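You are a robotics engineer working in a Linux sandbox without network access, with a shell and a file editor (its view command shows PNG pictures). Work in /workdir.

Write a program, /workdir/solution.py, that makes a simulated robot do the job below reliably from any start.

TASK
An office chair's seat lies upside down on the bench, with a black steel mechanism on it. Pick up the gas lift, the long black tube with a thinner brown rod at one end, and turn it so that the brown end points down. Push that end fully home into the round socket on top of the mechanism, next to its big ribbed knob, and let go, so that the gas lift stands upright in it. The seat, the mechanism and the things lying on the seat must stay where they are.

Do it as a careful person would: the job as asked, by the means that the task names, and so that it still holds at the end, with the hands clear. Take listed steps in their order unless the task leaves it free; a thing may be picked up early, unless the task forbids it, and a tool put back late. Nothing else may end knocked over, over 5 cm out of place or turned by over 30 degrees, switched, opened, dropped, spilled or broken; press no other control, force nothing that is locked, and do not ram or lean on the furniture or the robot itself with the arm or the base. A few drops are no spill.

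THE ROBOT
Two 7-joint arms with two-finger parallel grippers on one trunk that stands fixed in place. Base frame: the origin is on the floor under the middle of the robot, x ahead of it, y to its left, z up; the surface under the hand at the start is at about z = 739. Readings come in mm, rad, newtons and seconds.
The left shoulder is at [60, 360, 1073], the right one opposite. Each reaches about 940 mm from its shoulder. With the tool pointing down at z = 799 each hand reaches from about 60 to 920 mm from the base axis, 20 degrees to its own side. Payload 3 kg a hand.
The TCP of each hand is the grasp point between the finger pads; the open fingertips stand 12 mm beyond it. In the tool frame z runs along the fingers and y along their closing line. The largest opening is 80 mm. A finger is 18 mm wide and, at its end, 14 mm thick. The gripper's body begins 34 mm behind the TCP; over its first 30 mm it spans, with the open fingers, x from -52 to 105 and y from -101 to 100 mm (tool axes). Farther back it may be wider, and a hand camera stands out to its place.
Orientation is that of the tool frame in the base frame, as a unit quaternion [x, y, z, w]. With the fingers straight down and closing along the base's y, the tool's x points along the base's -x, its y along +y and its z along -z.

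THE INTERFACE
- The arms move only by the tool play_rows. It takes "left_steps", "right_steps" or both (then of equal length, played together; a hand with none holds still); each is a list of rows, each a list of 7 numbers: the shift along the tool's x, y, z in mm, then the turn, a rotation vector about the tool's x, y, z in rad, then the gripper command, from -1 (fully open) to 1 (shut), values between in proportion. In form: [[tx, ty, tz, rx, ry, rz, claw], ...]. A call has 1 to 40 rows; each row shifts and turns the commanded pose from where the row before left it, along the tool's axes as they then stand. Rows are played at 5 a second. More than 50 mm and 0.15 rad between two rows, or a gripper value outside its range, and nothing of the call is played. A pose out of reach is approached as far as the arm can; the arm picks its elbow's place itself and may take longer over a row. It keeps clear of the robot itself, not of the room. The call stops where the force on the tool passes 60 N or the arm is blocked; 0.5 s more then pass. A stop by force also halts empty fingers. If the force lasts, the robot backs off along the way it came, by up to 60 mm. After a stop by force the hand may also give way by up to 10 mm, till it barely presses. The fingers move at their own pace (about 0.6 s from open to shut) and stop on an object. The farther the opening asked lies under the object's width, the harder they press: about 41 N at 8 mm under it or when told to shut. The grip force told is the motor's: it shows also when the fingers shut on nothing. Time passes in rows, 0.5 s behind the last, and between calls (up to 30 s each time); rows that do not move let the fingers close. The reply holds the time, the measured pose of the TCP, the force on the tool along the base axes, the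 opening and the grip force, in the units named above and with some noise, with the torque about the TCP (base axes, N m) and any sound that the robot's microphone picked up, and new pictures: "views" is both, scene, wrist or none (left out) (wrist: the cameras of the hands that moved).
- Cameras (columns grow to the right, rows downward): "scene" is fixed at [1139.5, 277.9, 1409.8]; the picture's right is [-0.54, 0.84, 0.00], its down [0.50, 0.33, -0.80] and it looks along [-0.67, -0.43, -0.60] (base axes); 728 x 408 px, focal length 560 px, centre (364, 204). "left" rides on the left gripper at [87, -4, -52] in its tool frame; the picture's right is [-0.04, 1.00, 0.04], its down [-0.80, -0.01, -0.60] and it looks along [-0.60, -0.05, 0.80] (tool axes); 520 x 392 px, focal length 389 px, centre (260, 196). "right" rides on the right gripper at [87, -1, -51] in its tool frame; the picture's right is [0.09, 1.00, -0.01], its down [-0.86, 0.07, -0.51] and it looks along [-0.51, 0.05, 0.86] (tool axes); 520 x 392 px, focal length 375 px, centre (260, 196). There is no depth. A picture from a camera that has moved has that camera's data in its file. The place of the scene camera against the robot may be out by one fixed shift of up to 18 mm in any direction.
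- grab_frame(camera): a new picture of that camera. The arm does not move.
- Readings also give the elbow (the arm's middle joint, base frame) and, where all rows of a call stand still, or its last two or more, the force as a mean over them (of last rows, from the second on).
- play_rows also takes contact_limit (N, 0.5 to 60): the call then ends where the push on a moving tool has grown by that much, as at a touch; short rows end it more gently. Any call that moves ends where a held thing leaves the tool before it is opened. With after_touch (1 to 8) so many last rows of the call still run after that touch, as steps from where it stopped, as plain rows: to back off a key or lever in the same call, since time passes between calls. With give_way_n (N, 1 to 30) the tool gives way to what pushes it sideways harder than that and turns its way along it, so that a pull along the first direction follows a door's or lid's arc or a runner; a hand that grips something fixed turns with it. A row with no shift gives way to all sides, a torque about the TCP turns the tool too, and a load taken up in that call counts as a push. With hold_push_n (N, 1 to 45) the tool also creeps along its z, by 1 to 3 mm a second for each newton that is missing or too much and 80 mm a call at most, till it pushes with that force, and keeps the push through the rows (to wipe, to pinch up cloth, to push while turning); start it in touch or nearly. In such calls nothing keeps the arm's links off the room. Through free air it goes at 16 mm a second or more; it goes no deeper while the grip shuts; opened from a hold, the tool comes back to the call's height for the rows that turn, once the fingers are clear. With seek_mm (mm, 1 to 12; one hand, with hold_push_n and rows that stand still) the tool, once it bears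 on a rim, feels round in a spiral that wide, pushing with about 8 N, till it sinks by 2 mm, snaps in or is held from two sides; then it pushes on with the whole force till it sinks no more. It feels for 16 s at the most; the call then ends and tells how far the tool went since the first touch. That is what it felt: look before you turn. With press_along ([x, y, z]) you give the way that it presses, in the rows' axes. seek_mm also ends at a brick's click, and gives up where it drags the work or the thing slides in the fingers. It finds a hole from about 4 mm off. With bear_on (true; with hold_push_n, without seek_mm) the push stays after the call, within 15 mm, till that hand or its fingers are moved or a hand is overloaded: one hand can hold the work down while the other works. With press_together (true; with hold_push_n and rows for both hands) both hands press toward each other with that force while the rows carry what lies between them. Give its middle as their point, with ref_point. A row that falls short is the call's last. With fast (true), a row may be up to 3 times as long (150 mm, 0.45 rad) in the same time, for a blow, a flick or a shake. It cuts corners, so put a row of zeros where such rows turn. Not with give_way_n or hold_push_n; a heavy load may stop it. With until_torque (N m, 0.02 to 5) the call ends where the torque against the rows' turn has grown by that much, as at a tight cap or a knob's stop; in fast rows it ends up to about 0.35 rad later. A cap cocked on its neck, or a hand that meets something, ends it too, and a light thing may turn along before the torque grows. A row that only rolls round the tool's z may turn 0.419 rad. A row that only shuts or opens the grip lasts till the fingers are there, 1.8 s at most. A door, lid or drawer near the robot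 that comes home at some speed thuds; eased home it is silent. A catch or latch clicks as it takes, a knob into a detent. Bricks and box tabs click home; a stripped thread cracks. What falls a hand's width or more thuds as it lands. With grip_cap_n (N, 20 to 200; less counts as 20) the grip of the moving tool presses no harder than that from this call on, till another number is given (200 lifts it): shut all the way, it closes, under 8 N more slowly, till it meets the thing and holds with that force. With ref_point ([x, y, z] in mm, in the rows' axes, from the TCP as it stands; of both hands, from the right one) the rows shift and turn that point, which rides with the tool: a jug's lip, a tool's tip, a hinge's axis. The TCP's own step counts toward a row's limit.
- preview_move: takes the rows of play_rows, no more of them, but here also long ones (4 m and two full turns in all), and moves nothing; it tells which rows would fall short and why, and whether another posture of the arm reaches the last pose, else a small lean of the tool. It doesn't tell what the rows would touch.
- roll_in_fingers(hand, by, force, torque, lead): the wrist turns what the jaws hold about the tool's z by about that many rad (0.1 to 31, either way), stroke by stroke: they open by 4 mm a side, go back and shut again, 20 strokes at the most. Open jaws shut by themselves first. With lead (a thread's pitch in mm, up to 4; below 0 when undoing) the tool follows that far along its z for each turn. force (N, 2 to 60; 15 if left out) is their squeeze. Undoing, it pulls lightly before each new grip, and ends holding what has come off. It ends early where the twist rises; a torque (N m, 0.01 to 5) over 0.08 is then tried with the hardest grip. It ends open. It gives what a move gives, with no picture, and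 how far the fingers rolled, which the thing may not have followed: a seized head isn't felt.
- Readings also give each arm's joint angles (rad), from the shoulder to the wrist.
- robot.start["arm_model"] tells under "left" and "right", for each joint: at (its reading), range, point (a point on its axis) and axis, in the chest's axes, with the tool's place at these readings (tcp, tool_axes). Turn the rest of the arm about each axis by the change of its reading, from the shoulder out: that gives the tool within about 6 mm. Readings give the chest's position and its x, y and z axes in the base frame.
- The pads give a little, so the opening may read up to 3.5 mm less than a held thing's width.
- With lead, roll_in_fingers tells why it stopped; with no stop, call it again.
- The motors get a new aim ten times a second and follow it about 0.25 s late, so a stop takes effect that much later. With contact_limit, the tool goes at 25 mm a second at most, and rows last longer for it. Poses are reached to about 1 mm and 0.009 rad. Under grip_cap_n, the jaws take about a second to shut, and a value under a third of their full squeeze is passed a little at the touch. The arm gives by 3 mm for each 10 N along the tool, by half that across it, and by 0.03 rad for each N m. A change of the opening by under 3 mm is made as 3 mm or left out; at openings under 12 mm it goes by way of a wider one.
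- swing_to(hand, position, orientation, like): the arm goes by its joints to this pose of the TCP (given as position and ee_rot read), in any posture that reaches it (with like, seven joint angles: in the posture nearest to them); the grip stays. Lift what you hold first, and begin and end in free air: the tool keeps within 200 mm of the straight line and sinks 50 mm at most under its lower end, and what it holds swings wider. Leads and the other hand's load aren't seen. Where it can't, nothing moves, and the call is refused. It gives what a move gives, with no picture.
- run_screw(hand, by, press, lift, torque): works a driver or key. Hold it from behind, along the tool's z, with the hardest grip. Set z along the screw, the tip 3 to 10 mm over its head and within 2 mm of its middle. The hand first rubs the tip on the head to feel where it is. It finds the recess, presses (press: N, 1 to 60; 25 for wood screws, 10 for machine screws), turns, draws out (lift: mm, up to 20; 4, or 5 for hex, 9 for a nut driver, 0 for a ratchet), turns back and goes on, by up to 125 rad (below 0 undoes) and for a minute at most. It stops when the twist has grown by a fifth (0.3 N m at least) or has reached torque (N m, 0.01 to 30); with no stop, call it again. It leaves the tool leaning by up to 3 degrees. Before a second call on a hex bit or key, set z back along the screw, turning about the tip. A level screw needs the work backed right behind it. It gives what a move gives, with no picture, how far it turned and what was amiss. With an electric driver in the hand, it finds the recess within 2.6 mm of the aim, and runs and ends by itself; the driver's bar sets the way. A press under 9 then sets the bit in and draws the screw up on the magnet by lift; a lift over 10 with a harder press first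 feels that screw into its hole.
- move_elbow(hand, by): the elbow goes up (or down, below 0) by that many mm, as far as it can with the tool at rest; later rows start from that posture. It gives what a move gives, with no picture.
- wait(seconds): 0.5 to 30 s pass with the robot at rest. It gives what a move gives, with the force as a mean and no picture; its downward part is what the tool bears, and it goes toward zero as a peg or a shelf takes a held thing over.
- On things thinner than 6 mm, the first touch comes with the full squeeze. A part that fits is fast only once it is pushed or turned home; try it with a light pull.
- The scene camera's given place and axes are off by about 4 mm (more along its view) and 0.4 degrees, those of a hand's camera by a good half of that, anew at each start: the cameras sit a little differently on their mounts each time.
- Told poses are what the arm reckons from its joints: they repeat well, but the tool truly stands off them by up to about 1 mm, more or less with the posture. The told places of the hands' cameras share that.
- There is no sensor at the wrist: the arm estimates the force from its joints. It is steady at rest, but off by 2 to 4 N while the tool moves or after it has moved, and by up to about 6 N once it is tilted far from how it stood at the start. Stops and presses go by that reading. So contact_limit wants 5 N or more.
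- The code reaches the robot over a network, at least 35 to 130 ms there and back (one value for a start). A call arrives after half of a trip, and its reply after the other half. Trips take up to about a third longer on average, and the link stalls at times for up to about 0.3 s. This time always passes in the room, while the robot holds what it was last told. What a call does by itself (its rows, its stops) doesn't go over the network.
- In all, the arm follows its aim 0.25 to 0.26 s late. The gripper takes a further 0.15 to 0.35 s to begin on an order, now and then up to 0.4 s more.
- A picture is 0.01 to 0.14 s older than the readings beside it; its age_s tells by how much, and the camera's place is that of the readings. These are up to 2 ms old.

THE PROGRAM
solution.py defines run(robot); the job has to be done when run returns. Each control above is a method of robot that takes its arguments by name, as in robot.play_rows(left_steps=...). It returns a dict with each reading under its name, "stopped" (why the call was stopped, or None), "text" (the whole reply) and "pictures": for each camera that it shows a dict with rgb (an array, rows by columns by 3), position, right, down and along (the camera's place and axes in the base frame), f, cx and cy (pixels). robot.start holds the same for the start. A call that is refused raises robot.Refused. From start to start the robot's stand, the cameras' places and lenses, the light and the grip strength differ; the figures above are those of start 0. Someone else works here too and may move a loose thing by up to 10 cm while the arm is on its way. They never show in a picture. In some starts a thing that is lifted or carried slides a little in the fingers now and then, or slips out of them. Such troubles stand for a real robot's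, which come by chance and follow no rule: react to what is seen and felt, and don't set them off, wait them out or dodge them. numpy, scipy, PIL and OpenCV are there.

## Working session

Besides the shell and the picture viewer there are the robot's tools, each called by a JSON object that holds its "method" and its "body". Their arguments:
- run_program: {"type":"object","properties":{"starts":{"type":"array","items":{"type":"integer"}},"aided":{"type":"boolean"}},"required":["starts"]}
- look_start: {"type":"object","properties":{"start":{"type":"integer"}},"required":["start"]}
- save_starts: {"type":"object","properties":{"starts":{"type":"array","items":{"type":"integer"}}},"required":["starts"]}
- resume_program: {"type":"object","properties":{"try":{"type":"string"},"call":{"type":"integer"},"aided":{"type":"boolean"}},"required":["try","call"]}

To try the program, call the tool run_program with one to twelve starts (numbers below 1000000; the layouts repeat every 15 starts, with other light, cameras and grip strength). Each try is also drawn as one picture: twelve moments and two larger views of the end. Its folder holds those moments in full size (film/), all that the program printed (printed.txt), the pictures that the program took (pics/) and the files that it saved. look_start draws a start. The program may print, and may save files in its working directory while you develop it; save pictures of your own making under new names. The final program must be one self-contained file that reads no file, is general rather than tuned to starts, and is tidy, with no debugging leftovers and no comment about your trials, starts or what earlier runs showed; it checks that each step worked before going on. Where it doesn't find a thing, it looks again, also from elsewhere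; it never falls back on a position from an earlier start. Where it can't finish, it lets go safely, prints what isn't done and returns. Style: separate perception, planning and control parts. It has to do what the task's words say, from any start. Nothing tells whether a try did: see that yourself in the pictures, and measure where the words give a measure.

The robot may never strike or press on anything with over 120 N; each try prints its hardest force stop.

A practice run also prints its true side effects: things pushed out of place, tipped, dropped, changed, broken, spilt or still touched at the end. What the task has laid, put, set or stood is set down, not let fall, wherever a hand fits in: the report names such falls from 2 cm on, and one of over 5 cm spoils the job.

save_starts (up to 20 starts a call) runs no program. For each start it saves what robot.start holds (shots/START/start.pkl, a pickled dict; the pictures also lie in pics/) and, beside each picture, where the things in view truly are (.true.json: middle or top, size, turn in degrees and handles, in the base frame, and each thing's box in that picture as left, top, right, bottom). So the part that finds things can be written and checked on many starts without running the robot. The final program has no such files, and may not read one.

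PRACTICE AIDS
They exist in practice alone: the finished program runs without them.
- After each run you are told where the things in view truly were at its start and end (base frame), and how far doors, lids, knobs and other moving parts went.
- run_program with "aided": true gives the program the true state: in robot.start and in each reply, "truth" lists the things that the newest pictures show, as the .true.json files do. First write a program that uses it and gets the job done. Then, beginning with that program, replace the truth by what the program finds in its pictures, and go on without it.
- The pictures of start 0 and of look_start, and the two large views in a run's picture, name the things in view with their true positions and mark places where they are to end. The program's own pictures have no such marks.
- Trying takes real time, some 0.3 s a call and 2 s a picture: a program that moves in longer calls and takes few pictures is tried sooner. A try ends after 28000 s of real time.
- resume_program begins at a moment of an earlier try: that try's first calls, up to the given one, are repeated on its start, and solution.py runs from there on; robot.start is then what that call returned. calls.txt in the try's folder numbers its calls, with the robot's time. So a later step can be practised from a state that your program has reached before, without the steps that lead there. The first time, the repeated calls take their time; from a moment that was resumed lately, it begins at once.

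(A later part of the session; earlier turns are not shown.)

{"method": "resume_program", "body": {"try": "048_start279", "call": 138, "aided": true}}

```text
start 279: the program ran to its end; ended at 536 s after 266 calls; force stops 0; side effects: none; picture: runs/054_start279/film.png
truly, at the start (base frame, mm): tilt housing middle [685.0, 135.0, 864.0], turned to -0.0 degrees (shut 0.0, open 10.0); gas lift outer tube middle [726.0, -226.0, 1040.0], slid to -0.0 (shut 0.0, open 106.0); gas lift middle [726.0, -226.0, 847.0], turned -90.0 degrees; tilt tension knob middle [639.0, 138.0, 920.0], turned to 0.0 degrees (shut 0.0, open 720.0); mug middle [567.0, -387.0, 802.0], turned -173.0 degrees; seat height lever middle [716.0, -88.0, 879.0], turned to -0.0 degrees (shut 0.0, open 9.0); machine screw middle [583.0, 86.0, 842.0], turned -93.0 degrees; machine screw middle [684.0, 224.0, 836.0], turned 77.0 degrees; chair tilt mechanism middle [707.0, 134.0, 852.0], turned -93.0 degrees; long cross-head screwdriver middle [569.0, 26.0, 845.0], turned -17.0 degrees; sponge middle [782.0, -483.0, 769.0]; chair seat middle [701.0, 134.0, 797.0], turned -93.0 degrees
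truly, at the end (base frame, mm): tilt housing middle [686.0, 135.0, 864.0], turned to -0.0 degrees (shut 0.0, open 10.0); gas lift outer tube middle [732.0, 132.0, 1167.0], slid to -0.0 (shut 0.0, open 106.0); gas lift middle [732.0, 132.0, 974.0], turned 129.0 degrees; tilt tension knob middle [639.0, 137.0, 920.0], turned to 0.0 degrees (shut 0.0, open 720.0); long cross-head screwdriver middle [569.0, 26.0, 845.0], turned -17.0 degrees; seat height lever middle [716.0, -88.0, 879.0], turned to -0.0 degrees (shut 0.0, open 9.0); machine screw middle [583.0, 86.0, 842.0], turned -93.0 degrees; machine screw middle [684.0, 224.0, 836.0], turned 77.0 degrees; chair tilt mechanism middle [707.0, 134.0, 852.0], turned -93.0 degrees; chair seat middle [701.0, 134.0, 797.0], turned -93.0 degrees
truly, parts that move: tilt housing turns from 0 (shut) to 10 (open) degrees: -0 at the start, -0 to -0 on the way, -0 at the end; gas lift outer tube slides from 0 (shut) to 106 (open) mm: -0 at the start, -0 to -0 on the way, -0 at the end; tilt tension knob turns from 0 (shut) to 720 (open) degrees: 0 at the start, 0 to 0 on the way, 0 at the end; seat height lever turns from 0 (shut) to 9 (open) degrees: -0 at the start, -0 to -0 on the way, -0 at the end; castor wheel turns from 0 (shut) to 360 (open) degrees: 0 at the start, 0 to 0 on the way, 0 at the end; castor wheel turns from 0 (shut) to 360 (open) degrees: 0 at the start, 0 to 0 on the way, 0 at the end; castor wheel turns from 0 (shut) to 360 (open) degrees: 0 at the start, 0 to 0 on the way, 0 at the end; castor wheel turns from 0 (shut) to 360 (open) degrees: 0 at the start, 0 to 0 on the way, 0 at the end
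Setback: the gas lift lay too far away and had to be drawn nearer.
Setback: the gas lift lay too far away and had to be drawn nearer.
Setback: the gas lift slipped out of the fingers.
Done: the gas lift stands in the socket, pushed home.
```

```bash
cd /workdir && ls && cat mk.sh && wc -l src/* && ls dev && ls runs 2>/dev/null | tail -5
```

```text
__pycache__
dev
mk.sh
pics
runs
shots
solution.py
src
start0
#!/bin/sh
cd /workdir; cat src/*.py "$@" > solution.py; python -m py_compile solution.py && wc -l solution.py
  147 src/a_head.py
  474 src/b_perception.py
  226 src/c_planning.py
  165 src/d_control.py
  384 src/e_job.py
 1396 total
P.py
S
T
base.py
col.py
e0.py
e1.py
e2.py
e3.py
e4.py
e5.py
e6.py
e7.py
e8.py
e9.py
ed.py
f1.py
f2.py
f3.py
f4.py
g1.py
g2.py
g3.py
g4.py
g5.py
g6.py
g7.py
geo.py
h1.py
h2.py
h3.py
h4.py
lay.py
ld.py
liftoff.py
m.png
m.py
m_left0.png
m_right0.png
m_scene0.png
m_scene1.png
mont.py
o.png
o1.png
old_perception.py
out1.py
reach.py
renew.py
res139.py
s2.sh
show.py
slip.py
slip2.py
slipstat.py
sock.py
st1.py
st2.py
sum.sh
t1.py
t2.py
t3.py
t4.py
t5.py
tr.py
v1.py
v2.py
v3.py
v4.py
v5.py
v6.py
wrap.py
x1.py
051_start20
052_start15
052_start34
053_start279
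054_start279
```

```bash
cd /workdir && cat src/a_head.py src/b_perception.py | head -330
```

```text
"""Stand an office chair's gas lift, brown end down, in the socket of the seat mechanism.

Both hand cameras survey the bench. One hand grips the black tube, turns it upright and, if the socket is
beyond its reach, passes it to the other. The free hand watches rod and socket from two sides to line them
up. The rod is lowered by feel, pushed home, checked and released.

Parts: geometry, perception, planning, control, the job. Units: mm, rad, N; base frame unless noted.
"""
from contextlib import suppress
from copy import copy
from dataclasses import dataclass
from itertools import combinations, permutations, product

import cv2
import numpy as np
from scipy.spatial.transform import Rotation

# Shape of the gas lift at scale 1, as stations along its axis from the tip of the brown rod.
ROD_END, BAND, TAPER, LENGTH = 162.0, 170.0, 330.0, 380.0
ROD_RADIUS, TUBE_RADIUS = 14.0, 25.0
PROFILE = ((0.0, 40.0, ROD_END, ROD_END + 0.1, TAPER, LENGTH),
           (12.1, ROD_RADIUS, ROD_RADIUS, TUBE_RADIUS, TUBE_RADIUS, 22.5))

# Shape of the mechanism at scale 1, measured from the middle of the socket's mouth.
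SOCKET_RADIUS, SOCKET_DEPTH = 14.2, 30.0
KNOB_DISTANCE, KNOB_RADIUS, KNOB_RIM, KNOB_HEIGHT = 86.0, 26.0, 26.0, 40.0
LEVER_REACH, SEAT_DEPTH = 290.0, 85.0

# Where the fingers go round the gas lift, and how far apart two hands must be on it.
BALANCE_STATION, LOW_STATION, HIGH_STATION, END_STATIONS = 198.0, 210.0, 316.0, (30.0, 335.0)
HAND_SPACING = 62.0

# The tilts up to which the gas lift counts as standing and as upright.
STANDING_TILT, UPRIGHT_TILT = 0.5, 0.08

# Level fingers that point straight out from the shoulder lock the wrist, so they slant towards the other arm or away.
INWARD_SLANTS, OUTWARD_SLANTS = np.radians([48.0, 39.0, 30.0]), np.radians([-24.0, -30.0])
PICKING_SLANTS = np.radians([58.0, 48.0, 39.0, 30.0])

# Heights of the rod's tip over the socket's mouth, and where it is aimed, try by try.
CARRY_HEIGHT, ARRIVAL_HEIGHT, HOVER_HEIGHT = -4.0, 38.0, 28.0
AIM_OFFSETS = ((0.0, 0.0), (0.0, 0.0), (1.5, 0.0), (-1.5, 0.0), (0.0, 1.5), (0.0, -1.5))

# How far the gas lift is raised before it is turned, and drawn along its axis meanwhile if the arm's reach asks for it.
LIFT_OFF, PULLS = 15.0, (0.0, 50.0, 100.0, 170.0)

# How far from the socket the tip turns on its way round the knob, and on its way round the lever's end.
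KNOB_DETOUR, LEVER_DETOUR = 140.0, 145.0

# Camera places and aims, from a shoulder: ahead, towards the other arm, up.
NEAR_EYES = ((280.0, 220.0, 210.0), (350.0, 90.0, 300.0), (280.0, -40.0, 210.0))
FAR_EYES = ((620.0, -80.0, 190.0), (710.0, -80.0, 110.0), (620.0, -80.0, 70.0))
SURVEY_TARGETS = ((640.0, 260.0, -280.0), (450.0, 260.0, -330.0), (700.0, -50.0, -280.0))
WATCH_RANGE, WATCH_DIP = 380.0, 0.72

FULL_OPENING, FINGERTIP, PAD_GIVE = 80.0, 12.0, 1.0
LEAST_WEIGHT, TOUCH_FORCE, PUSH_FORCES = 4.0, 8.0, (25.0, 35.0, 45.0)

# The job is given up after so many setbacks in all, or so many like ones in a row.
MOST_SETBACKS, MOST_REPEATS = 20, 6


class Trouble(Exception):
    """A step did not work; the message tells which."""


class NoRoom(Trouble):
    """Something next to the tube keeps the fingers from going round it."""


# ======================================================================================================
# Geometry
# ======================================================================================================

UP = np.array([0.0, 0.0, 1.0])


def norm(v):
    return np.linalg.norm(v, axis=-1)


def unit(v):
    v = np.asarray(v, float)
    return v / np.maximum(norm(v), 1e-9)[..., None]


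def across(v, axis=UP):
    """The part of v that is square to a unit axis."""
    return v - axis * (v @ axis)


def angle_between(a, b):
    return float(np.arccos(np.clip(unit(a) @ unit(b), -1.0, 1.0)))


def azimuth(v):
    return float(np.arctan2(v[1], v[0]))


def heading(yaw, dip=0.0):
    """Unit vector with the given azimuth that points below the level by dip."""
    return np.array([np.cos(yaw) * np.cos(dip), np.sin(yaw) * np.cos(dip), -np.sin(dip)])


def rotation(vector):
    return Rotation.from_rotvec(vector).as_matrix()


def rotation_vector(matrix):
    return Rotation.from_matrix(matrix).as_rotvec()


def rotation_onto(a, b):
    """The shortest rotation that takes direction a to direction b."""
    return rotation(unit(np.cross(a, b)) * angle_between(a, b))


def axes_from(z, x):
    """Rotation matrix with the given z axis and its x axis as near to x as can be."""
    z = unit(z)
    x = unit(across(np.asarray(x, float), z))
    return np.column_stack([x, np.cross(z, x), z])


@dataclass(frozen=True)
class Pose:
    position: np.ndarray
    axes: np.ndarray

    def __matmul__(self, other):
        return Pose(self.place(other.position), self.axes @ other.axes)

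    def inverse(self):
        return Pose(-self.position @ self.axes, self.axes.T)

    def place(self, points):
        return self.position + np.asarray(points, float) @ self.axes.T

    def shifted(self, by):
        return Pose(self.position + by, self.axes)

    def backed(self, by):
        """This tool pose, drawn back along the fingers."""
        return self.shifted(-by * self.axes[:, 2])

    def at_height(self, z):
        return self.shifted(UP * (z - self.position[2]))


# ======================================================================================================
# Perception
# ======================================================================================================

class View:
    """A picture with its camera, and maps of it that don't depend on exposure or colour cast."""

    def __init__(self, picture):
        axes = np.column_stack([picture[name] for name in ("right", "down", "along")])
        self.pose = Pose(np.array(picture["position"], float), Rotation.from_matrix(axes).as_matrix())
        self.pivot = self.eye
        self.focal = picture["f"]
        self.centre = np.array([picture["cx"], picture["cy"]]) - 0.5
        rgb = np.asarray(picture["rgb"], np.float32)
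        self.size = np.array(rgb.shape[1::-1])
        grey = cv2.GaussianBlur(rgb.mean(axis=2), (0, 0), 0.7)
        self.grey = grey / max(float(np.median(grey)), 1.0)
        tint = -np.diff(np.log(cv2.GaussianBlur(rgb, (0, 0), 1.1) + 8.0), axis=2)
        tint -= np.median(tint, axis=(0, 1))
        self.brown = np.clip(cv2.GaussianBlur(tint, (0, 0), 0.8).min(axis=2) / 0.1, 0.0, 1.0)
        self.shades = np.dstack([2.0 * np.sqrt(self.grey), tint]).astype(np.float32)

    def pinned(self, seen, place):
        """This view, shifted so that what it shows at one point lies at a place. Near there it is exact."""
        view = copy(self)
        view.pose, view.pivot = self.pose.shifted(place - seen), place
        return view

    @property
    def eye(self):
        return self.pose.position

    def depth(self, points):
        return (points - self.eye) @ self.pose.axes[:, 2]

    def pixels_per_mm(self, points):
        return self.focal / np.maximum(self.depth(points), 20.0)

    def project(self, points):
        return self.centre + ((points - self.eye) @ self.pose.axes[:, :2]) * self.pixels_per_mm(points)[..., None]

    def shows(self, points, border=3):
        pixels = self.project(points)
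        return (self.depth(points) > 20.0) & np.all((pixels > border) & (pixels < self.size - border), axis=-1)

    def rays(self, pixels):
        return unit((pixels - self.centre) / self.focal @ self.pose.axes[:, :2].T + self.pose.axes[:, 2])

    def sample(self, image, points):
        """Values of one of this view's maps at an array of points in space."""
        pixels = self.project(points).reshape(len(points), -1, 2).astype(np.float32)
        values = cv2.remap(image, pixels, None, cv2.INTER_LINEAR, borderMode=cv2.BORDER_REPLICATE)
        return values.reshape(points.shape[:-1] + image.shape[2:])

    def error_at(self, point):
        """How far off, across its line of sight, this view may place a point."""
        return 0.1 + 0.005 * norm(point - self.pivot)


@dataclass(frozen=True)
class Sighting:
    """What one view tells of a shape: linear equations in its values, and how well it matched (0 to 1)."""
    equations: list
    support: float


def solve(equations):
    """Least squares over equations (coefficients, value, error)."""
    coefficients, values, errors = (np.array(column, float) for column in zip(*equations))
    return np.linalg.lstsq(coefficients / errors[:, None], values / errors, rcond=None)[0]


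def refine(shape, views, reaches, **spread):
    """Fit a shape to the views, searching within each reach (mm) in turn. Gives it and its supports."""
    prior = shape.prior(**spread)
    for reach in reaches:
        sightings = [shape.sighting(view, reach) for view in views]
        shape = shape.from_values(solve(prior + [e for s in sightings if s.support > shape.SEEN for e in s.equations]))
    return shape, np.array([sighting.support for sighting in sightings])


@dataclass(frozen=True)
class GasLift:
    """Its six values are the tip and the axis times the scale."""
    tip: np.ndarray
    axis: np.ndarray
    scale: float = 1.0

    SEEN = 0.3      # the least support of a sighting that counts
    PIECE = 14.0    # the length over which edges are averaged
    EDGE = 0.005    # the change of shade, per pixel, of a faint edge

    @staticmethod
    def from_values(values):
        return GasLift(values[:3], unit(values[3:]), float(np.clip(norm(values[3:]), 0.75, 1.3)))

    def point(self, station):
        return self.tip + np.multiply.outer(np.asarray(station) * self.scale, self.axis)

    def radius(self, station):
        return np.interp(station, *PROFILE) * self.scale

    def station(self, point):
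        return float((point - self.tip) @ self.axis) / self.scale

    def tilt(self):
        return angle_between(self.axis, UP)

    def placed(self, pose):
        return GasLift(pose.place(self.tip), pose.axes @ self.axis, self.scale)

    def gap(self, other):
        """The largest distance between like points of two gas lifts."""
        return float(norm(self.point([0.0, LENGTH]) - other.point([0.0, LENGTH])).max())

    @staticmethod
    def on_plane(station, normal, point, error):
        return np.r_[normal, station * normal], normal @ point, error

    def prior(self, station=BAND, shift=30.0, slide=30.0, turn=0.2, rescale=0.06, hinge=(0.0, 0.0, 0.0)):
        """Equations that keep a fit near this gas lift's point at a station, axis and scale, and square to a hinge."""
        ways = axes_from(self.axis, np.eye(3)[np.argmin(np.abs(self.axis))]).T
        places = [self.on_plane(station, way, self.point(station), e) for way, e in zip(ways, (shift, shift, slide))]
        spans = [(np.r_[0.0 * way, way], way @ self.axis * self.scale, e)
                 for way, e in zip(ways, (turn, turn, rescale))]
        return places + spans + [(np.r_[0.0, 0.0, 0.0, hinge], 0.0, 0.015)]

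    def facing(self, view):
        """The distance from the axis to the eye, the direction to it, and the direction across both."""
        to_eye = across(view.eye - self.tip, self.axis)
        return max(norm(to_eye), 2.0 * TUBE_RADIUS), unit(to_eye), np.cross(self.axis, unit(to_eye))

    def visible_pieces(self, view):
        """The stations of the pieces whose both flanks a view shows, and their apparent half widths."""
        distance, _, side = self.facing(view)
        hidden = max(self.station(view.eye) - ROD_END, 0.0) / distance * TUBE_RADIUS
        stations = np.r_[np.arange(10.0, ROD_END - 10.0 - hidden, self.PIECE),
                         np.arange(BAND + 20.0, LENGTH - 10.0, self.PIECE)]
        widths = self.radius(stations) / np.sqrt(1.0 - (self.radius(stations) / distance) ** 2)
        shown = view.shows(self.point(stations) + np.multiply.outer([widths, -widths], side)).all(axis=0)
        return stations[shown], widths[shown]

    def piece_evidence(self, view, station, widths, shifts):
        """For each trial width and sideways shift of a piece: how well it has two flanks, and a brown middle.

        Only sharp edges in pairs count, because a highlight is stronger than either flank."""
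        offsets = np.arange(shifts[0] - 2.0 * widths[-1], shifts[-1] + 2.0 * widths[-1], shifts[1] - shifts[0])
        spine = self.point(station + self.PIECE * np.linspace(-0.5, 0.5, 12))
        strip = spine[:, None] + np.outer(offsets, self.facing(view)[2])
        pixel = 1.0 / view.pixels_per_mm(self.point(station))
        slope = norm(np.gradient(view.sample(view.shades, strip).mean(axis=0), offsets, axis=0)) * pixel
        around = np.interp(offsets + max(1.5 * pixel, 1.0) * np.array([[-1.0], [1.0]]), offsets, slope).mean(axis=0)
        sharp = np.maximum(slope - around, 1e-5)
        left, right = (np.interp(shifts + sign * widths[:, None], offsets, sharp) for sign in (-1.0, 1.0))
        flanks = 1.0 / (1.0 + self.EDGE / left + self.EDGE / right)
        if station > ROD_END:
            return flanks, 0.0 * shifts
        brown = view.sample(view.brown, strip).mean(axis=0)
        inside, left, right = (np.interp(shifts + widths.mean() * np.array(at)[:, None], offsets, brown).mean(axis=0)
                               for at in ((-0.7, -0.35, 0.0, 0.35, 0.7), (-1.7, -1.3), (1.3, 1.7)))
        return flanks, inside - np.maximum(left, right)

    def sighting(self, view, reach):
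        """Try every straight course within reach (mm) to either side, at several widths."""
        stations, widths = self.visible_pieces(view)
        if len(stations) < 4:
            return Sighting([], 0.0)
        shifts = np.linspace(-reach, reach, 41 + 2 * int(reach))
        factors = np.linspace(0.9, 1.1, 17)
        flanks, brown = map(np.array, zip(*(self.piece_evidence(view, station, width * factors, shifts)
                                            for station, width in zip(stations, widths))))
        share = (stations - stations[0]) / (stations[-1] - stations[0])
        first, last = np.indices((len(shifts), len(shifts))).reshape(2, -1)
        courses = np.rint(np.outer(1.0 - share, first) + np.outer(share, last)).astype(int)
        totals = sum(score[:, course] for score, course in zip(flanks + brown[:, None], courses))
        factor, best = np.unravel_index(np.argmax(totals), totals.shape)
        pieces, course = np.arange(len(stations)), courses[:, best]

        support = flanks[pieces, factor, course].mean()
        on_rod = stations < 0.75 * ROD_END
        if on_rod.sum() > 2:
```

```bash
cd /workdir && cat src/a_head.py src/b_perception.py | tail -n +331
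```

```text
            support = np.sqrt(support * max(brown[pieces, course][on_rod].mean(), 0.0))

        distance, near, side = self.facing(view)
        ends = self.point(stations[[0, -1]]) + np.outer(shifts[course[[0, -1]]], side)
        normal, axis = unit(np.cross(*(ends - view.eye))), unit(ends[1] - ends[0])
        sideways = [self.on_plane(s, normal, view.eye, view.error_at(end)) for s, end in zip(stations[[0, -1]], ends)]
        by_width = (np.r_[near, stations.mean() * near + distance / factors[factor] / self.scale * self.axis],
                    near @ view.eye, distance * (0.02 + 0.08 / view.pixels_per_mm(ends).max()))
        seen = GasLift(ends[0] - axis * stations[0] * self.scale, axis, self.scale)
        return Sighting(sideways + [by_width] + seen.landmarks(view, 2.0 * reach + 6.0), float(support))

    def landmarks(self, view, reach):
        """Equations from where, along the axis, a view shows the rod's brown tip and the tube's brown band."""
        _, near, side = self.facing(view)
        shifts = np.arange(-reach - 15.0, reach + 15.0, 0.5)
        equations = []
        for station, arc, pattern in ((0.0, 0.6, ((-6, -1), (-2, -1), (2, 1), (6, 1))),
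                                      (BAND, 1.2, ((-11, -1), (-1, 1), (1, 1), (9, -1)))):
            turns = np.linspace(-arc, arc, 13)
            spokes = (np.outer(np.cos(turns), near) + np.outer(np.sin(turns), side)) * self.radius(station)
            arcs = self.point(station + shifts)[:, None] + spokes
            brown = view.sample(view.brown, arcs).mean(axis=1)
            match = sum(sign * np.interp(shifts + at, shifts, brown) for at, sign in pattern) / 2.0
            match = np.convolve(match, np.ones(9) / 9.0, "same") * (np.abs(shifts) < reach)
            mark = arcs[np.argmax(match), len(turns) // 2]
            if match.max() > 0.2 and view.shows(mark, border=10):
                equations.append(self.on_plane(station, unit(np.cross(side, mark - view.eye)),
                                               view.eye - near * self.radius(station), 2.0 + view.error_at(mark)))
        return equations


def best_ring(view, middle, radii, reach, step, dark_inside):
    """The level ring that best follows edges, with its centre reach[0] to reach[1] mm from middle.

    Gives its centre, its radius and how well it matched (0 to 1)."""
    def plane(extent):
        offsets = step * np.arange(-np.ceil(extent / step) - 2, np.ceil(extent / step) + 3)
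        return offsets + 1j * offsets[:, None]

    def place(spots):
        return middle + np.stack([spots.real, spots.imag, 0.0 * spots.real], axis=-1)

    spots, spokes = plane(reach[1] + radii.max()), plane(radii.max())
    pixel = 1.0 / view.pixels_per_mm(middle)
    patch = cv2.GaussianBlur(view.sample(view.grey, place(spots)), (0, 0), 0.5 * pixel / step)
    slope = (np.gradient(patch, axis=1) + 1j * np.gradient(patch, axis=0)) * pixel / step
    order = 1 if dark_inside else 2
    field = np.exp(1j * order * np.angle(slope)) * np.abs(slope) / (np.abs(slope) + 0.03)
    allowed = (np.abs(spots) >= reach[0]) & (np.abs(spots) <= reach[1])
    matches = []
    for radius in radii:
        weight = np.exp(-((np.abs(spokes) - radius) / step) ** 2)
        ring = np.exp(1j * order * np.angle(spokes)) * weight / weight.sum()
        matches.append(allowed * sum(cv2.filter2D(part(field).astype(np.float32), -1, part(ring).astype(np.float32))
                                     for part in (np.real, np.imag)))
    size, row, column = np.unravel_index(np.argmax(matches), np.shape(matches))
    return place(spots[row, column]), radii[size], float(matches[size][row, column])


@dataclass(frozen=True)
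class Socket:
    """Its four values are the middle of the mouth and the scale."""
    mouth: np.ndarray
    scale: float = 1.0

    SEEN = 0.45     # the least support of a sighting that counts
    BLUR = 0.6      # by so many pixels the dark mouth looks smaller than it is

    @staticmethod
    def from_values(values):
        return Socket(values[:3], float(np.clip(values[3], 0.75, 1.3)))

    def prior(self, shift=30.0, rise=30.0, rescale=0.06):
        return list(zip(np.eye(4), np.r_[self.mouth, self.scale], (shift, shift, rise, rescale)))

    def sighting(self, view, reach):
        if not view.shows(self.mouth, border=10):
            return Sighting([], 0.0)
        blur = self.BLUR / view.pixels_per_mm(self.mouth)
        radii = SOCKET_RADIUS * self.scale * np.linspace(0.88, 1.12, 9) - blur
        mouth, radius, support = best_ring(view, self.mouth, radii, (0.0, reach), 0.3 + 0.02 * reach, True)
        ray, distance = unit(mouth - view.eye), norm(mouth - view.eye)
        equations = [(np.r_[way, 0.0], way @ mouth, view.error_at(mouth))
                     for way in axes_from(ray, [1.0, 0.0, 1.0]).T[:2]]
        range_error = distance * (0.02 + 0.03 / view.pixels_per_mm(mouth))
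        by_size = np.r_[ray, -distance * SOCKET_RADIUS / (radius + blur)], ray @ view.eye, range_error
        return Sighting(equations + [by_size], support)

    def knob_sightings(self, views):
        """The middle of the knob's round top, from each view that shows it next to this socket."""
        radii = KNOB_RADIUS * self.scale * np.linspace(0.9, 1.1, 5)
        reach = KNOB_DISTANCE * self.scale * np.array([0.85, 1.15])
        rings = [best_ring(view, self.mouth + UP * KNOB_RIM * self.scale, radii, reach, 1.4, False)
                 for view in views if view.shows(self.mouth)]
        return [middle for middle, _, support in rings if support > 0.55]

    def may_have_moved_to(self, place):
        return norm(across(place - self.mouth)) < 150.0 and abs(place[2] - self.mouth[2]) < 35.0

    def depth_of(self, lift):
        """How far the rod's tip is under the mouth, as a share of the socket's depth."""
        return (self.mouth[2] - lift.tip[2]) / (SOCKET_DEPTH * lift.scale)

    def bears(self, lift):
        """Whether the gas lift stands upright on this socket. How deep is not asked: a hidden tip can't be placed."""
        centred = norm(across(lift.tip - self.mouth)) < SOCKET_RADIUS
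        return centred and lift.tilt() < UPRIGHT_TILT and self.depth_of(lift) > -0.5


def brown_streaks(view):
    """Rays to the two ends of each longish brown patch."""
    mask = cv2.morphologyEx((view.brown > 0.55).astype(np.uint8), cv2.MORPH_CLOSE, np.ones((3, 3)))
    count, labels, stats, _ = cv2.connectedComponentsWithStats(cv2.morphologyEx(mask, cv2.MORPH_OPEN, np.ones((5, 5))))
    streaks = []
    for label in 1 + np.argsort(-stats[1:count, cv2.CC_STAT_AREA])[:14]:
        pixels = np.argwhere(labels == label)[:, ::-1].astype(float)
        middle = pixels.mean(axis=0)
        variances, directions = np.linalg.eigh(np.cov(pixels.T))
        if len(pixels) > 80 and variances[1] > 2.5 * variances[0]:
            ends = np.percentile((pixels - middle) @ directions[:, 1], [3, 97])
            streaks.append(view.rays(middle + np.outer(ends, directions[:, 1])))
    return streaks


def streak_in_space(eyes, streaks):
    """The two ends of a streak seen from several eyes, or None if the sightings don't agree."""
    ends = []
    for end in (0, 1):
        planes = unit([np.cross(*streak) for streak in streaks])
        cuts = np.cross(planes, [streak[end] for streak in streaks])
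        normals = np.vstack([planes, 0.12 * cuts])
        levels = np.sum(normals * np.vstack([eyes, eyes]), axis=1)
        point = np.linalg.lstsq(normals, levels, rcond=None)[0]
        ranges = [(point - eye) @ streak[end] for eye, streak in zip(eyes, streaks)]
        if norm(normals @ point - levels) > 6.0 or min(ranges) < 80.0 or max(ranges) > 1400.0:
            return None
        ends.append(point)
    return ends


def colour_match(lift, views):
    """How much browner the views are along a gas lift's rod than along its tube."""
    rod, tube = lift.point(np.linspace((10.0, BAND + 20.0), (ROD_END - 10.0, LENGTH - 20.0), 12).T)
    return sum(sign * np.mean(view.sample(view.brown, part) * view.shows(part))
               for view in views for part, sign in ((rod, 1.0), (tube, -1.0)))


def gas_lift_guesses(views):
    """Gas lifts along the brown streaks that two views agree on, the likeliest and no two alike."""
    guesses = []
    for (first, streaks_a), (second, streaks_b) in combinations([(v, brown_streaks(v)) for v in views], 2):
        if norm(first.eye - second.eye) < 60.0:
            continue
        for a, b, order in product(streaks_a, streaks_b, (1, -1)):
            ends = streak_in_space([first.eye, second.eye], [a, b[::order]])
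            if ends and 60.0 < norm(ends[1] - ends[0]) < 230.0:
                guesses += [GasLift(tip, unit(other - tip)) for tip, other in (ends, ends[::-1])]

    distinct = []
    for guess in sorted(guesses, key=lambda lift: -colour_match(lift, views)):
        if len(distinct) < 16 and all(guess.gap(other) > 40.0 for other in distinct):
            distinct.append(guess)
    return distinct


def find_gas_lift(views, least_support):
    """The best match for the gas lift in any pose, if at least two views show it that well; else None."""
    def fit(guess):
        lift, supports = refine(guess, views, (20.0, 12.0, 8.0))
        pieces = np.array([len(lift.visible_pieces(view)[0]) for view in views])
        match = supports ** 4 @ pieces if 0.85 < lift.scale < 1.17 else 0.0
        return match, np.sum((supports > least_support) & (pieces > 7)), lift

    def best(fits):
        return max(fits, key=lambda entry: entry[0], default=(0.0, 0, None))

    score, good_views, lift = first = best(map(fit, gas_lift_guesses(views)))
    if score:
        end_for_end = GasLift(lift.point(ROD_END), -lift.axis)
        score, good_views, lift = best([first, fit(end_for_end)])
    return lift if score and good_views > 1 else None


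def dark_mouths(view):
    """Dark patches that look like a level circle, each as the way from the eye to a mouth of scale 1."""
    found = []
    for level in (0.22, 0.3, 0.4, 0.55, 0.15):
        contours, _ = cv2.findContours((view.grey < level).astype(np.uint8), cv2.RETR_LIST, cv2.CHAIN_APPROX_NONE)
        for contour in contours:
            if not 25.0 < -cv2.contourArea(contour, oriented=True) < 6000.0:
                continue
            rays = view.rays(contour[:, 0].astype(float))
            if rays[:, 2].max() > -0.25:
                continue
            flat = rays[:, :2] / -rays[:, 2:]
            middle = np.linalg.lstsq(np.c_[2.0 * flat, np.ones(len(flat))], norm(flat) ** 2, rcond=None)[0][:2]
            radii = norm(flat - middle) + 0.5 / (view.focal * -rays[:, 2])
            way = np.r_[middle, -1.0] * SOCKET_RADIUS / radii.mean()
            if radii.std() < 0.1 * radii.mean() and norm(way) < 1500.0 \
                    and all(angle_between(way, other) > 0.01 for other in found):
                sizes = SOCKET_RADIUS * np.linspace(0.8, 1.4, 13)
                mouth, radius, support = best_ring(view, view.eye + way, sizes, (0.0, 4.0), 0.7, True)
                if support > Socket.SEEN:
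                    radius += Socket.BLUR / view.pixels_per_mm(mouth)
                    found.append((mouth - view.eye) * SOCKET_RADIUS / radius)
    return found


def find_socket(views, known):
    """The socket next to its knob, from at least two views, or None. If it is known already, it must be near there."""
    tried, best, best_score = [], None, 0.0
    for (first, mouths_a), (second, mouths_b) in combinations([(v, dark_mouths(v)) for v in views], 2):
        for a, b in product(mouths_a, mouths_b):
            scales = np.linalg.lstsq(np.column_stack([a, -b]), second.eye - first.eye, rcond=None)[0]
            mouth = first.eye + a * scales[0]
            if norm(second.eye + b * scales[1] - mouth) > 12.0 or np.abs(scales - 1.0).max() > 0.25 \
                    or angle_between(a, b) < 0.12 or any(norm(mouth - other) < 20.0 for other in tried) \
                    or (known and not known.may_have_moved_to(mouth)):
                continue
            tried.append(mouth)
            socket, supports = refine(Socket(mouth, float(scales.mean())), views, (14.0, 8.0))
            score, good_views = np.sum(supports ** 4), [view for view, support in zip(views, supports) if support > 0.6]
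            if score > best_score and len(socket.knob_sightings(good_views)) > 1:
                best, best_score = socket, score
    return best


def find_knob(socket, views):
    """The middle of the knob's top, from the views in which the socket was found."""
    return np.median(socket.knob_sightings(views), axis=0)


def follow_gas_lift(lift, station, view):
    """The gas lift corrected by one more view, or None if that view doesn't show it about there."""
    free, supports = refine(lift, [view], (16.0, 8.0), station=station, turn=0.03, rescale=0.01)
    allowed = 9.0 + 0.03 * norm(view.eye - lift.point(station))
    band = free.point(BAND) + free.radius(BAND) * free.facing(view)[1]
    if view.shows(band, border=35):
        marks = len(free.landmarks(view, 15.0))
        shown = marks and supports[0] + 0.05 * marks > 0.6
    else:
        shown = supports[0] > 0.5
    if not shown or norm(across(free.point(station) - lift.point(station))) > allowed:
        return None
    return refine(lift, [view], (16.0, 6.0), station=station, shift=4.0, slide=5.0, turn=0.02, rescale=0.015)[0]


def between_pads(lift, tool, width):
    """The gas lift in the frame of a tool that has shut on it: the pads centre it and measure its scale."""
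    seen, in_plane = lift.placed(tool.inverse()), np.array([1.0, 0.0, 1.0])
    station, axis = lift.station(tool.position), unit(seen.axis * in_plane)
    scale = float(lift.scale * (width + PAD_GIVE) / (2.0 * lift.radius(station)))
    return GasLift(seen.point(station) * in_plane - station * scale * axis, axis, scale)


def locate_held(held, tool, views):
    """The gas lift that a tool holds, which may have slid down or swung between the pads since it was last seen."""
    def fit(guess, pivot, shift):
        found, supports = refine(GasLift(guess.tip, guess.axis, held.scale), views, (25.0, 10.0, 4.0),
                                 station=pivot, shift=shift, rescale=0.005, hinge=tool.axes[:, 1])
        return GasLift(found.tip, found.axis, held.scale), supports

    lift, station = held.placed(tool), held.station(np.zeros(3))
    slides = np.arange(0.0, LENGTH - station + 25.0, 50.0)
    fits = [fit(GasLift(lift.point(-slide), lift.axis), station + slide, 3.0) for slide in slides]
    best, supports = max(fits, key=lambda entry: entry[1].sum())
    if np.sum(supports > 0.55) > 1:
        return best
    elsewhere = find_gas_lift(views, 0.57)
    if elsewhere is None:
        raise Trouble("the gas lift is not to be seen in the hand")
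    return fit(elsewhere, BAND, 30.0)[0]


def locate_together(socket, held, tool, views):
    """The socket, and the gas lift that a tool holds, as the same views show them.

    Each view is pinned to the socket first, so that the camera's error cancels between the two."""
    socket, supports = refine(socket, views, (16.0, 8.0), shift=10.0, rise=3.0, rescale=0.05)
    if supports.min() < 0.6:
        socket = find_socket(views, socket)
    if socket is None:
        raise Trouble("the socket is not to be seen")
    views = [view.pinned(refine(socket, [view], (8.0, 2.0), rise=0.01)[0].mouth, socket.mouth) for view in views]
    return socket, locate_held(held, tool, views)


def check_gas_lift(lift, views):
    """The gas lift as the views show it very near the given one, or None."""
    lift, supports = refine(lift, views, (12.0, 5.0), station=0.0, shift=3.0, slide=5.0, rescale=0.005)
    return lift if supports.min() > 0.5 else None
```

```bash
cd /workdir && cat src/c_planning.py src/d_control.py
```

```text
# ======================================================================================================
# Planning
# ======================================================================================================

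@dataclass(frozen=True)
class Build:
    """What planning needs to know of an arm. inward is the sign of y that points to the other arm."""
    shoulder: np.ndarray
    inward: float
    camera: Pose

    def viewing_pose(self, eye, target):
        along = unit(target - eye)
        return Pose(eye, axes_from(along, np.cross(UP, along))) @ self.camera.inverse()

    def from_shoulder(self, offset):
        return self.shoulder + np.array([1.0, self.inward, 1.0]) * offset

    def rest_pose(self):
        return Pose(self.from_shoulder([370.0, 0.0, 180.0]), axes_from(-UP, [-1.0, 0.0, 0.0]))

    def halfway_home(self, pose):
        """A pose on the way to rest at which the fingers still slant to the same side."""
        turn = rotation(-azimuth(pose.position - self.shoulder) * UP)
        return Pose((pose.position + self.rest_pose().position) / 2.0, turn @ pose.axes)

    def lookouts(self, eyes, target):
        return [self.viewing_pose(self.from_shoulder(eye), target) for eye in eyes]

    def beyond(self, pose):
        """A pose a little farther out. If the arm reaches that too, its elbow won't lock straight."""
        return pose.shifted(20.0 * unit(pose.position - self.shoulder))

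    def level_yaw(self, point, slant):
        return azimuth(point - self.shoulder) + self.inward * slant

    def slants_outward(self, pose):
        return self.inward * np.cross(pose.position - self.shoulder, pose.axes[:, 2])[2] < 0.0

    def watch_arcs(self, socket, holder_yaw):
        """Arcs of poses that look at the socket, each well clear of a hand that holds the gas lift over it."""
        for first, last in ((125, 175), (110, 160), (97, 143), (85, 125), (75, 112), (62, 104), (58, 94)):
            yaws = holder_yaw + self.inward * np.radians(np.linspace(first, last, 3))
            yield [self.viewing_pose(socket.mouth - WATCH_RANGE * heading(yaw, WATCH_DIP), socket.mouth + 50.0 * UP)
                   for yaw in yaws]


@dataclass(frozen=True)
class Grip:
    """A way to take the gas lift: where along it, from which direction, and from how far to look on the way."""
    station: float
    way: np.ndarray
    stand_offs: tuple
    spare_opening: float

    def pose(self, lift):
        camera_side = lift.axis if self.station > ROD_END else -lift.axis
        return Pose(lift.point(self.station), axes_from(across(self.way, lift.axis), camera_side)).backed(1.0)

    def entry(self, lift):
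        """A pose before the grip, higher than the things on the bench and clear of a gas lift that has been moved."""
        return self.pose(lift).backed(230.0).at_height(max(lift.tip[2] + 280.0, lift.point(LENGTH)[2] + 50.0))

    def opening(self, lift):
        return min(2.0 * lift.radius(self.station) + self.spare_opening, FULL_OPENING)


def side_grip(station, yaw):
    return Grip(station, heading(yaw), (200.0, 120.0, 65.0), FULL_OPENING)


def top_grip(station, lean):
    return Grip(station, unit(lean - UP), (220.0, 130.0, 65.0), 17.0)


def side_towards(lift, point):
    """The level direction across a lying gas lift that faces a point."""
    side = unit(np.cross(lift.axis, UP))
    return side * np.copysign(1.0, side @ (point - lift.tip))


def grips_for(build, lift, socket):
    """Ways to pick the gas lift up, best first.

    A standing one is reached high up and from over the seat, where nothing tall keeps the hand from going down it.
    A lying one is taken at its centre of mass, with the wrist leaning so that the hand's body clears the seat,
    or at worst by its near end."""
    outward = unit(across(lift.point(BALANCE_STATION) - build.shoulder))
    if lift.tilt() < STANDING_TILT:
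        slants = np.copysign(PICKING_SLANTS, np.cross(outward, lift.tip - socket.mouth)[2])
        return [side_grip(HIGH_STATION, azimuth(outward) + slant) for slant in slants]
    to_seat = side_towards(lift, socket.mouth)
    near_end = min(END_STATIONS, key=lambda station: norm(lift.point(station) - build.shoulder))
    leans = (0.18 * to_seat, 0.35 * to_seat, 0.0 * to_seat, 0.5 * outward)
    return [top_grip(BALANCE_STATION, lean) for lean in leans] + [top_grip(near_end, 0.35 * outward)]


def rolling_strokes(lift, socket, count):
    """Where shut fingertips bear on top of a lying tube, stroke by stroke, and their shift away from the seat.

    The tube rolls half as far as the fingertips go."""
    shift = -36.0 * side_towards(lift, socket.mouth)
    pose = Pose(lift.point(BALANCE_STATION), axes_from(across(-UP, lift.axis), lift.axis))
    on_top = pose.backed(lift.radius(BALANCE_STATION) + FINGERTIP)
    return [on_top.shifted(stroke * shift / 2.0) for stroke in range(count)], shift


def holding_pose(held, tip, axis, way):
    """The tool pose, with the fingers pointing a way, that puts the held gas lift (in the tool's frame) at a place."""
    axes = axes_from(axis, way) @ axes_from(held.axis, [0.0, 0.0, 1.0]).T
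    return Pose(tip - axes @ held.tip, axes)


def upright_pose(held, tip, yaw):
    return holding_pose(held, tip, UP, heading(yaw))


def straightened(held, pose):
    """This pose, turned on the spot so that the held gas lift is upright."""
    return Pose(pose.position, rotation_onto(held.placed(pose).axis, UP) @ pose.axes)


def beyond_lever(point, socket, scale, margin):
    """The level shift that takes a point out of the lever's reach by a margin."""
    outward = across(point - socket.mouth)
    return max(LEVER_REACH * scale + margin - norm(outward), 0.0) * unit(outward)


def drawing_shift(lift, station, socket):
    """The level shift that draws a lying gas lift along by one end, with the hand's body clear of the lever."""
    pull = 90.0 * unit(across(lift.point(station) - lift.point(BALANCE_STATION)))
    return pull + beyond_lever(lift.point(station) + pull, socket, lift.scale, 120.0)


def clearing_shift(lift, socket, pull=0.0):
    """The level shift that draws a gas lift along its axis by pull, and its tip out from under the seat's lever."""
    under_lever = lift.tilt() > STANDING_TILT and socket.mouth[2] - lift.tip[2] > SEAT_DEPTH * lift.scale
    return pull * across(lift.axis) + under_lever * beyond_lever(lift.tip + pull * lift.axis, socket, lift.scale, 40.0)


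def righting_yaws(build, lift):
    """Ways for the fingers to point once a lying gas lift is upright, on the side that the wrist can roll to."""
    lies_outward = lift.axis @ heading(build.level_yaw(lift.tip, OUTWARD_SLANTS[0])) > 0.3
    return build.level_yaw(lift.tip, -PICKING_SLANTS if lies_outward else INWARD_SLANTS)


def righting_path(held, pose, socket, yaw, pull):
    """Tip the gas lift up about its tip.

    It stays low and over the strip where it lay, so that it can't fall far or off the bench."""
    lift = held.placed(pose)
    wrist_over_seat = unit(across(lift.tip - socket.mouth)) @ heading(yaw) > 0.5
    draw = clearing_shift(lift, socket, pull) + (70.0 if wrist_over_seat else 10.0) * UP
    tilt = rotation_vector(rotation_onto(lift.axis, UP))
    roll = rotation_vector((rotation(tilt) @ pose.axes).T @ upright_pose(held, lift.tip, yaw).axes)
    path = []
    for share in np.linspace(0.0, 1.0, 7)[1:]:
        axes = rotation(share * tilt) @ pose.axes @ rotation(share * roll)
        path.append(Pose(lift.tip + min(2.0 * share, 1.0) * draw - axes @ held.tip, axes))
    return path


def raised(held, pose, socket):
    """The pose straight over this one at which the tip is high enough to be carried."""
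    return pose.shifted(max(socket.mouth[2] + CARRY_HEIGHT - held.placed(pose).tip[2], 0.0) * UP)


def hoisting_path(held, pose, socket):
    """Clear of the lever and straight up, for an arm that can only turn the gas lift in free air."""
    clear = pose.shifted(clearing_shift(held.placed(pose), socket))
    return [clear, raised(held, clear, socket).shifted(KNOB_HEIGHT * UP)]


def returning_path(held, pose, socket, yaw):
    """The way back down to just over the pose at which the gas lift was picked up."""
    path = [pose.shifted(LIFT_OFF * UP)]
    if held.placed(pose).tilt() > STANDING_TILT:
        path += righting_path(held, path[0], socket, yaw, 0.0)
    return [raised(held, path[-1], socket)] + path[::-1]


def carrying_paths(build, held, tip, socket, knob, slant):
    """Ways from where the tip is to over the socket, best first. They rise only on their last leg.

    The tip is lower than the knob, so it has to go round that. It had better go round the lever too,
    because a load that came down on its paddle would tip the mechanism."""
    seat = Pose(socket.mouth + CARRY_HEIGHT * UP, axes_from(UP, knob - socket.mouth))
    to_knob, to_lever, _ = seat.inverse().place(tip) / held.scale
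    detours = [[(0.0, np.copysign(KNOB_DETOUR, to_lever), 0.0)] if to_knob > 20.0 else []]
    if to_lever > LEVER_REACH and to_knob > -LEVER_DETOUR:
        detours.insert(0, [(-LEVER_DETOUR, LEVER_REACH + 30.0, 0.0)])
    courses = [[seat.place(held.scale * np.array(corner)) for corner in detour] + [socket.mouth + ARRIVAL_HEIGHT * UP]
               for detour in detours]
    return [[upright_pose(held, place, build.level_yaw(place, slant)) for place in course] for course in courses]


def hovering_path(held, pose, hover):
    """Up until the tip is clear, across and upright, and down until the tip is at the hovering place."""
    tip, goal = held.placed(pose).tip, upright_pose(held, hover, azimuth(pose.axes[:, 2]))
    height = max(tip[2], hover[2] + (KNOB_HEIGHT if norm(across(hover - tip)) > 30.0 else 0.0))
    return [pose.shifted((height - tip[2]) * UP), goal.shifted((height - hover[2]) * UP), goal]


def insertion_path(build, held, socket, slant):
    """The way over and into the socket, with some room to spare for corrections."""
    mouth, yaw = socket.mouth + 20.0 * unit(across(socket.mouth - build.shoulder)), build.level_yaw(socket.mouth, slant)
    return [upright_pose(held, mouth + height * UP, yaw) for height in (2.0 * ARRIVAL_HEIGHT, -2.0 * SOCKET_DEPTH)]


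def meeting_place(socket):
    """Where the rod's tip hangs while both hands can reach the tube."""
    return np.array([600.0, 0.0, socket.mouth[2] + CARRY_HEIGHT])


def meeting_yaws(picker, socket, outward):
    """How the hand that picked the gas lift up points at the meeting place, and how the other one does."""
    if outward:
        return picker.level_yaw(meeting_place(socket), OUTWARD_SLANTS[0]), -picker.inward * np.radians(122.0)
    return picker.inward * np.pi / 2.0, -picker.inward * np.pi / 2.0


def free_station(taken):
    """The lowest station at which a second hand has room on the tube."""
    return BALANCE_STATION if taken > BALANCE_STATION + HAND_SPACING - 4.0 else taken + HAND_SPACING


# ======================================================================================================
# Control
# ======================================================================================================

class Link:
    """The robot, with its newest readings and all the sounds heard so far."""

    def __init__(self, robot):
        self.robot = robot
        self.readings = dict(robot.start)
        self.sounds = ""

    def call(self, control, **arguments):
        try:
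            reply = getattr(self.robot, control)(**arguments)
        except self.robot.Refused as refusal:
            raise Trouble(f"the robot refused {control}: {refusal}") from refusal
        self.readings.update(reply)
        self.sounds += str(reply.get("heard") or "")
        return reply


class Hand:
    FAST, CARRY, SLOW, CREEP = (45.0, 0.14), (28.0, 0.1), (10.0, 0.04), (5.0, 0.03)    # mm and rad a row

    def __init__(self, link, side):
        self.link, self.side = link, side
        self.claw = -1.0
        self.grip_opening = None    # the opening that frees the tube, while the fingers are at or around it
        start = link.readings
        shoulder = start["chest position"] + np.array(start["arm_model"][side]["point"][0]) @ start["chest axes"]
        self.build = Build(shoulder, -np.sign(shoulder[1]), self.pose.inverse() @ View(start["pictures"][side]).pose)
        self.easy_posture = self.reading("joint angles")

    def reading(self, name):
        return np.array(self.link.readings[f"{self.side}_{name}"], float)

    @property
    def pose(self):
        return Pose(self.reading("position"), Rotation.from_quat(self.reading("ee_rot")).as_matrix())

    @property
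    def yaw(self):
        return azimuth(self.pose.axes[:, 2])

    @property
    def load(self):
        return -self.reading("ft_force")[2]

    def slants_outward(self):
        return self.build.slants_outward(self.pose)

    def holds_tube(self):
        return self.claw > 0.0 and 1.6 * TUBE_RADIUS < self.reading("grip_width") < 2.4 * TUBE_RADIUS

    def look(self):
        return View(self.link.call("grab_frame", camera=self.side)["pictures"][self.side])

    def look_from(self, poses):
        views = []
        for pose in poses:
            self.travel(pose)
            views.append(self.look())
        return views

    def still_rows(self, count):
        return [[0.0] * 6 + [self.claw]] * count

    def rows_through(self, path, pace):
        rows, start = [], self.pose
        for goal in path:
            shift, turn = goal.position - start.position, rotation_vector(start.axes.T @ goal.axes)
            count = int(max(norm(shift) / pace[0], norm(turn) / pace[1])) + 1
            rows += [np.r_[shift @ start.axes @ rotation(turn * i / count) / count, turn / count, self.claw].tolist()
                     for i in range(count)]
            start = goal
        return rows

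    def send(self, control, rows, **options):
        return self.link.call(control, **{f"{self.side}_steps": rows}, **options)

    def reaches(self, *path):
        return "fall short" not in self.send("preview_move", self.rows_through(path, (120.0, 0.35)))["text"]

    def play(self, rows, **options):
        """Play rows and tell why they were stopped, or None."""
        held, stopped = self.holds_tube(), None
        for first in range(0, len(rows), 40):
            stopped = self.send("play_rows", rows[first:first + 40], **options)["stopped"]
            if held and not self.holds_tube():
                raise Trouble("the gas lift slipped out of the fingers")
            if stopped:
                break
        return stopped

    def move(self, *path, pace=None):
        pace = pace or (self.CARRY if self.holds_tube() else self.FAST)
        stopped = self.play(self.rows_through(path, pace) + self.still_rows(1))
        if stopped:
            raise Trouble(f"a free move was {stopped}")
        if norm(self.pose.position - path[-1].position) > 15.0:
            raise Trouble("the arm fell short of its goal")

    def shift(self, by):
        """Shift precisely. The tool is not turned, since its orientation is read too coarsely for a long load."""
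        goal = self.pose.position + by
        for _ in range(3):
            self.move(self.pose.shifted(goal - self.pose.position), pace=self.SLOW)
            if norm(across(goal - self.pose.position)) < 0.3:
                break

    def swing(self, pose):
        self.link.call("swing_to", hand=self.side, position=pose.position.tolist(),
                       orientation=Rotation.from_matrix(pose.axes).as_quat().tolist(), like=self.easy_posture.tolist())

    def travel(self, pose, *onward):
        """Go to a pose in free air: straight if the joints allow that and the onward path, else by another posture."""
        if self.reaches(pose, *onward):
            self.move(pose)
        else:
            self.swing(pose)

    def feel_to(self, *path, pace=CREEP):
        """Move slowly along a path, stopping at a touch. Tells whether there was one."""
        return bool(self.play(self.rows_through(path, pace), contact_limit=TOUCH_FORCE))

    def ease_to(self, *path):
        """Go by feel, stopping if anything is touched or the load comes down. Tells whether the hand arrived."""
        return not self.feel_to(*path, pace=self.SLOW)

    def drag(self, by):
        """Shift while the fingertips bear lightly on what they touch."""
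        self.play(self.still_rows(3) + self.rows_through([self.pose.shifted(by)], self.CREEP), hold_push_n=TOUCH_FORCE)

    def push_down(self, force):
        self.play(self.still_rows(10), hold_push_n=force, press_along=(-UP @ self.pose.axes).tolist())

    def set_opening(self, opening):
        self.claw = float(1.0 - 2.0 * opening / FULL_OPENING)
        self.send("play_rows", self.still_rows(3))

    def shut(self):
        self.set_opening(0.0)
        if not self.holds_tube():
            raise Trouble("the fingers did not get hold of the tube")

    def withdraw(self, distance):
        """If the fingers are at the tube, open them, draw them straight off it, then back and up as far as they can."""
        if self.grip_opening is not None:
            self.set_opening(self.grip_opening)
            self.grip_opening = None
            self.move(self.pose.backed(60.0), pace=self.SLOW)
            onward = -(distance - 60.0) * self.pose.axes[:, 2]
            with suppress(Trouble):
                self.move(self.pose.shifted(onward + 0.5 * norm(across(onward)) * UP))

    def rest(self):
        goal, halfway = self.build.rest_pose(), self.build.halfway_home(self.pose)
        path = next((path for path in ([goal], [halfway, goal]) if self.reaches(*path)), None)
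        if path:
            self.move(*path)
        if not path or np.abs(self.reading("joint angles") - self.easy_posture).max() > 1.5:
            self.swing(goal)
```

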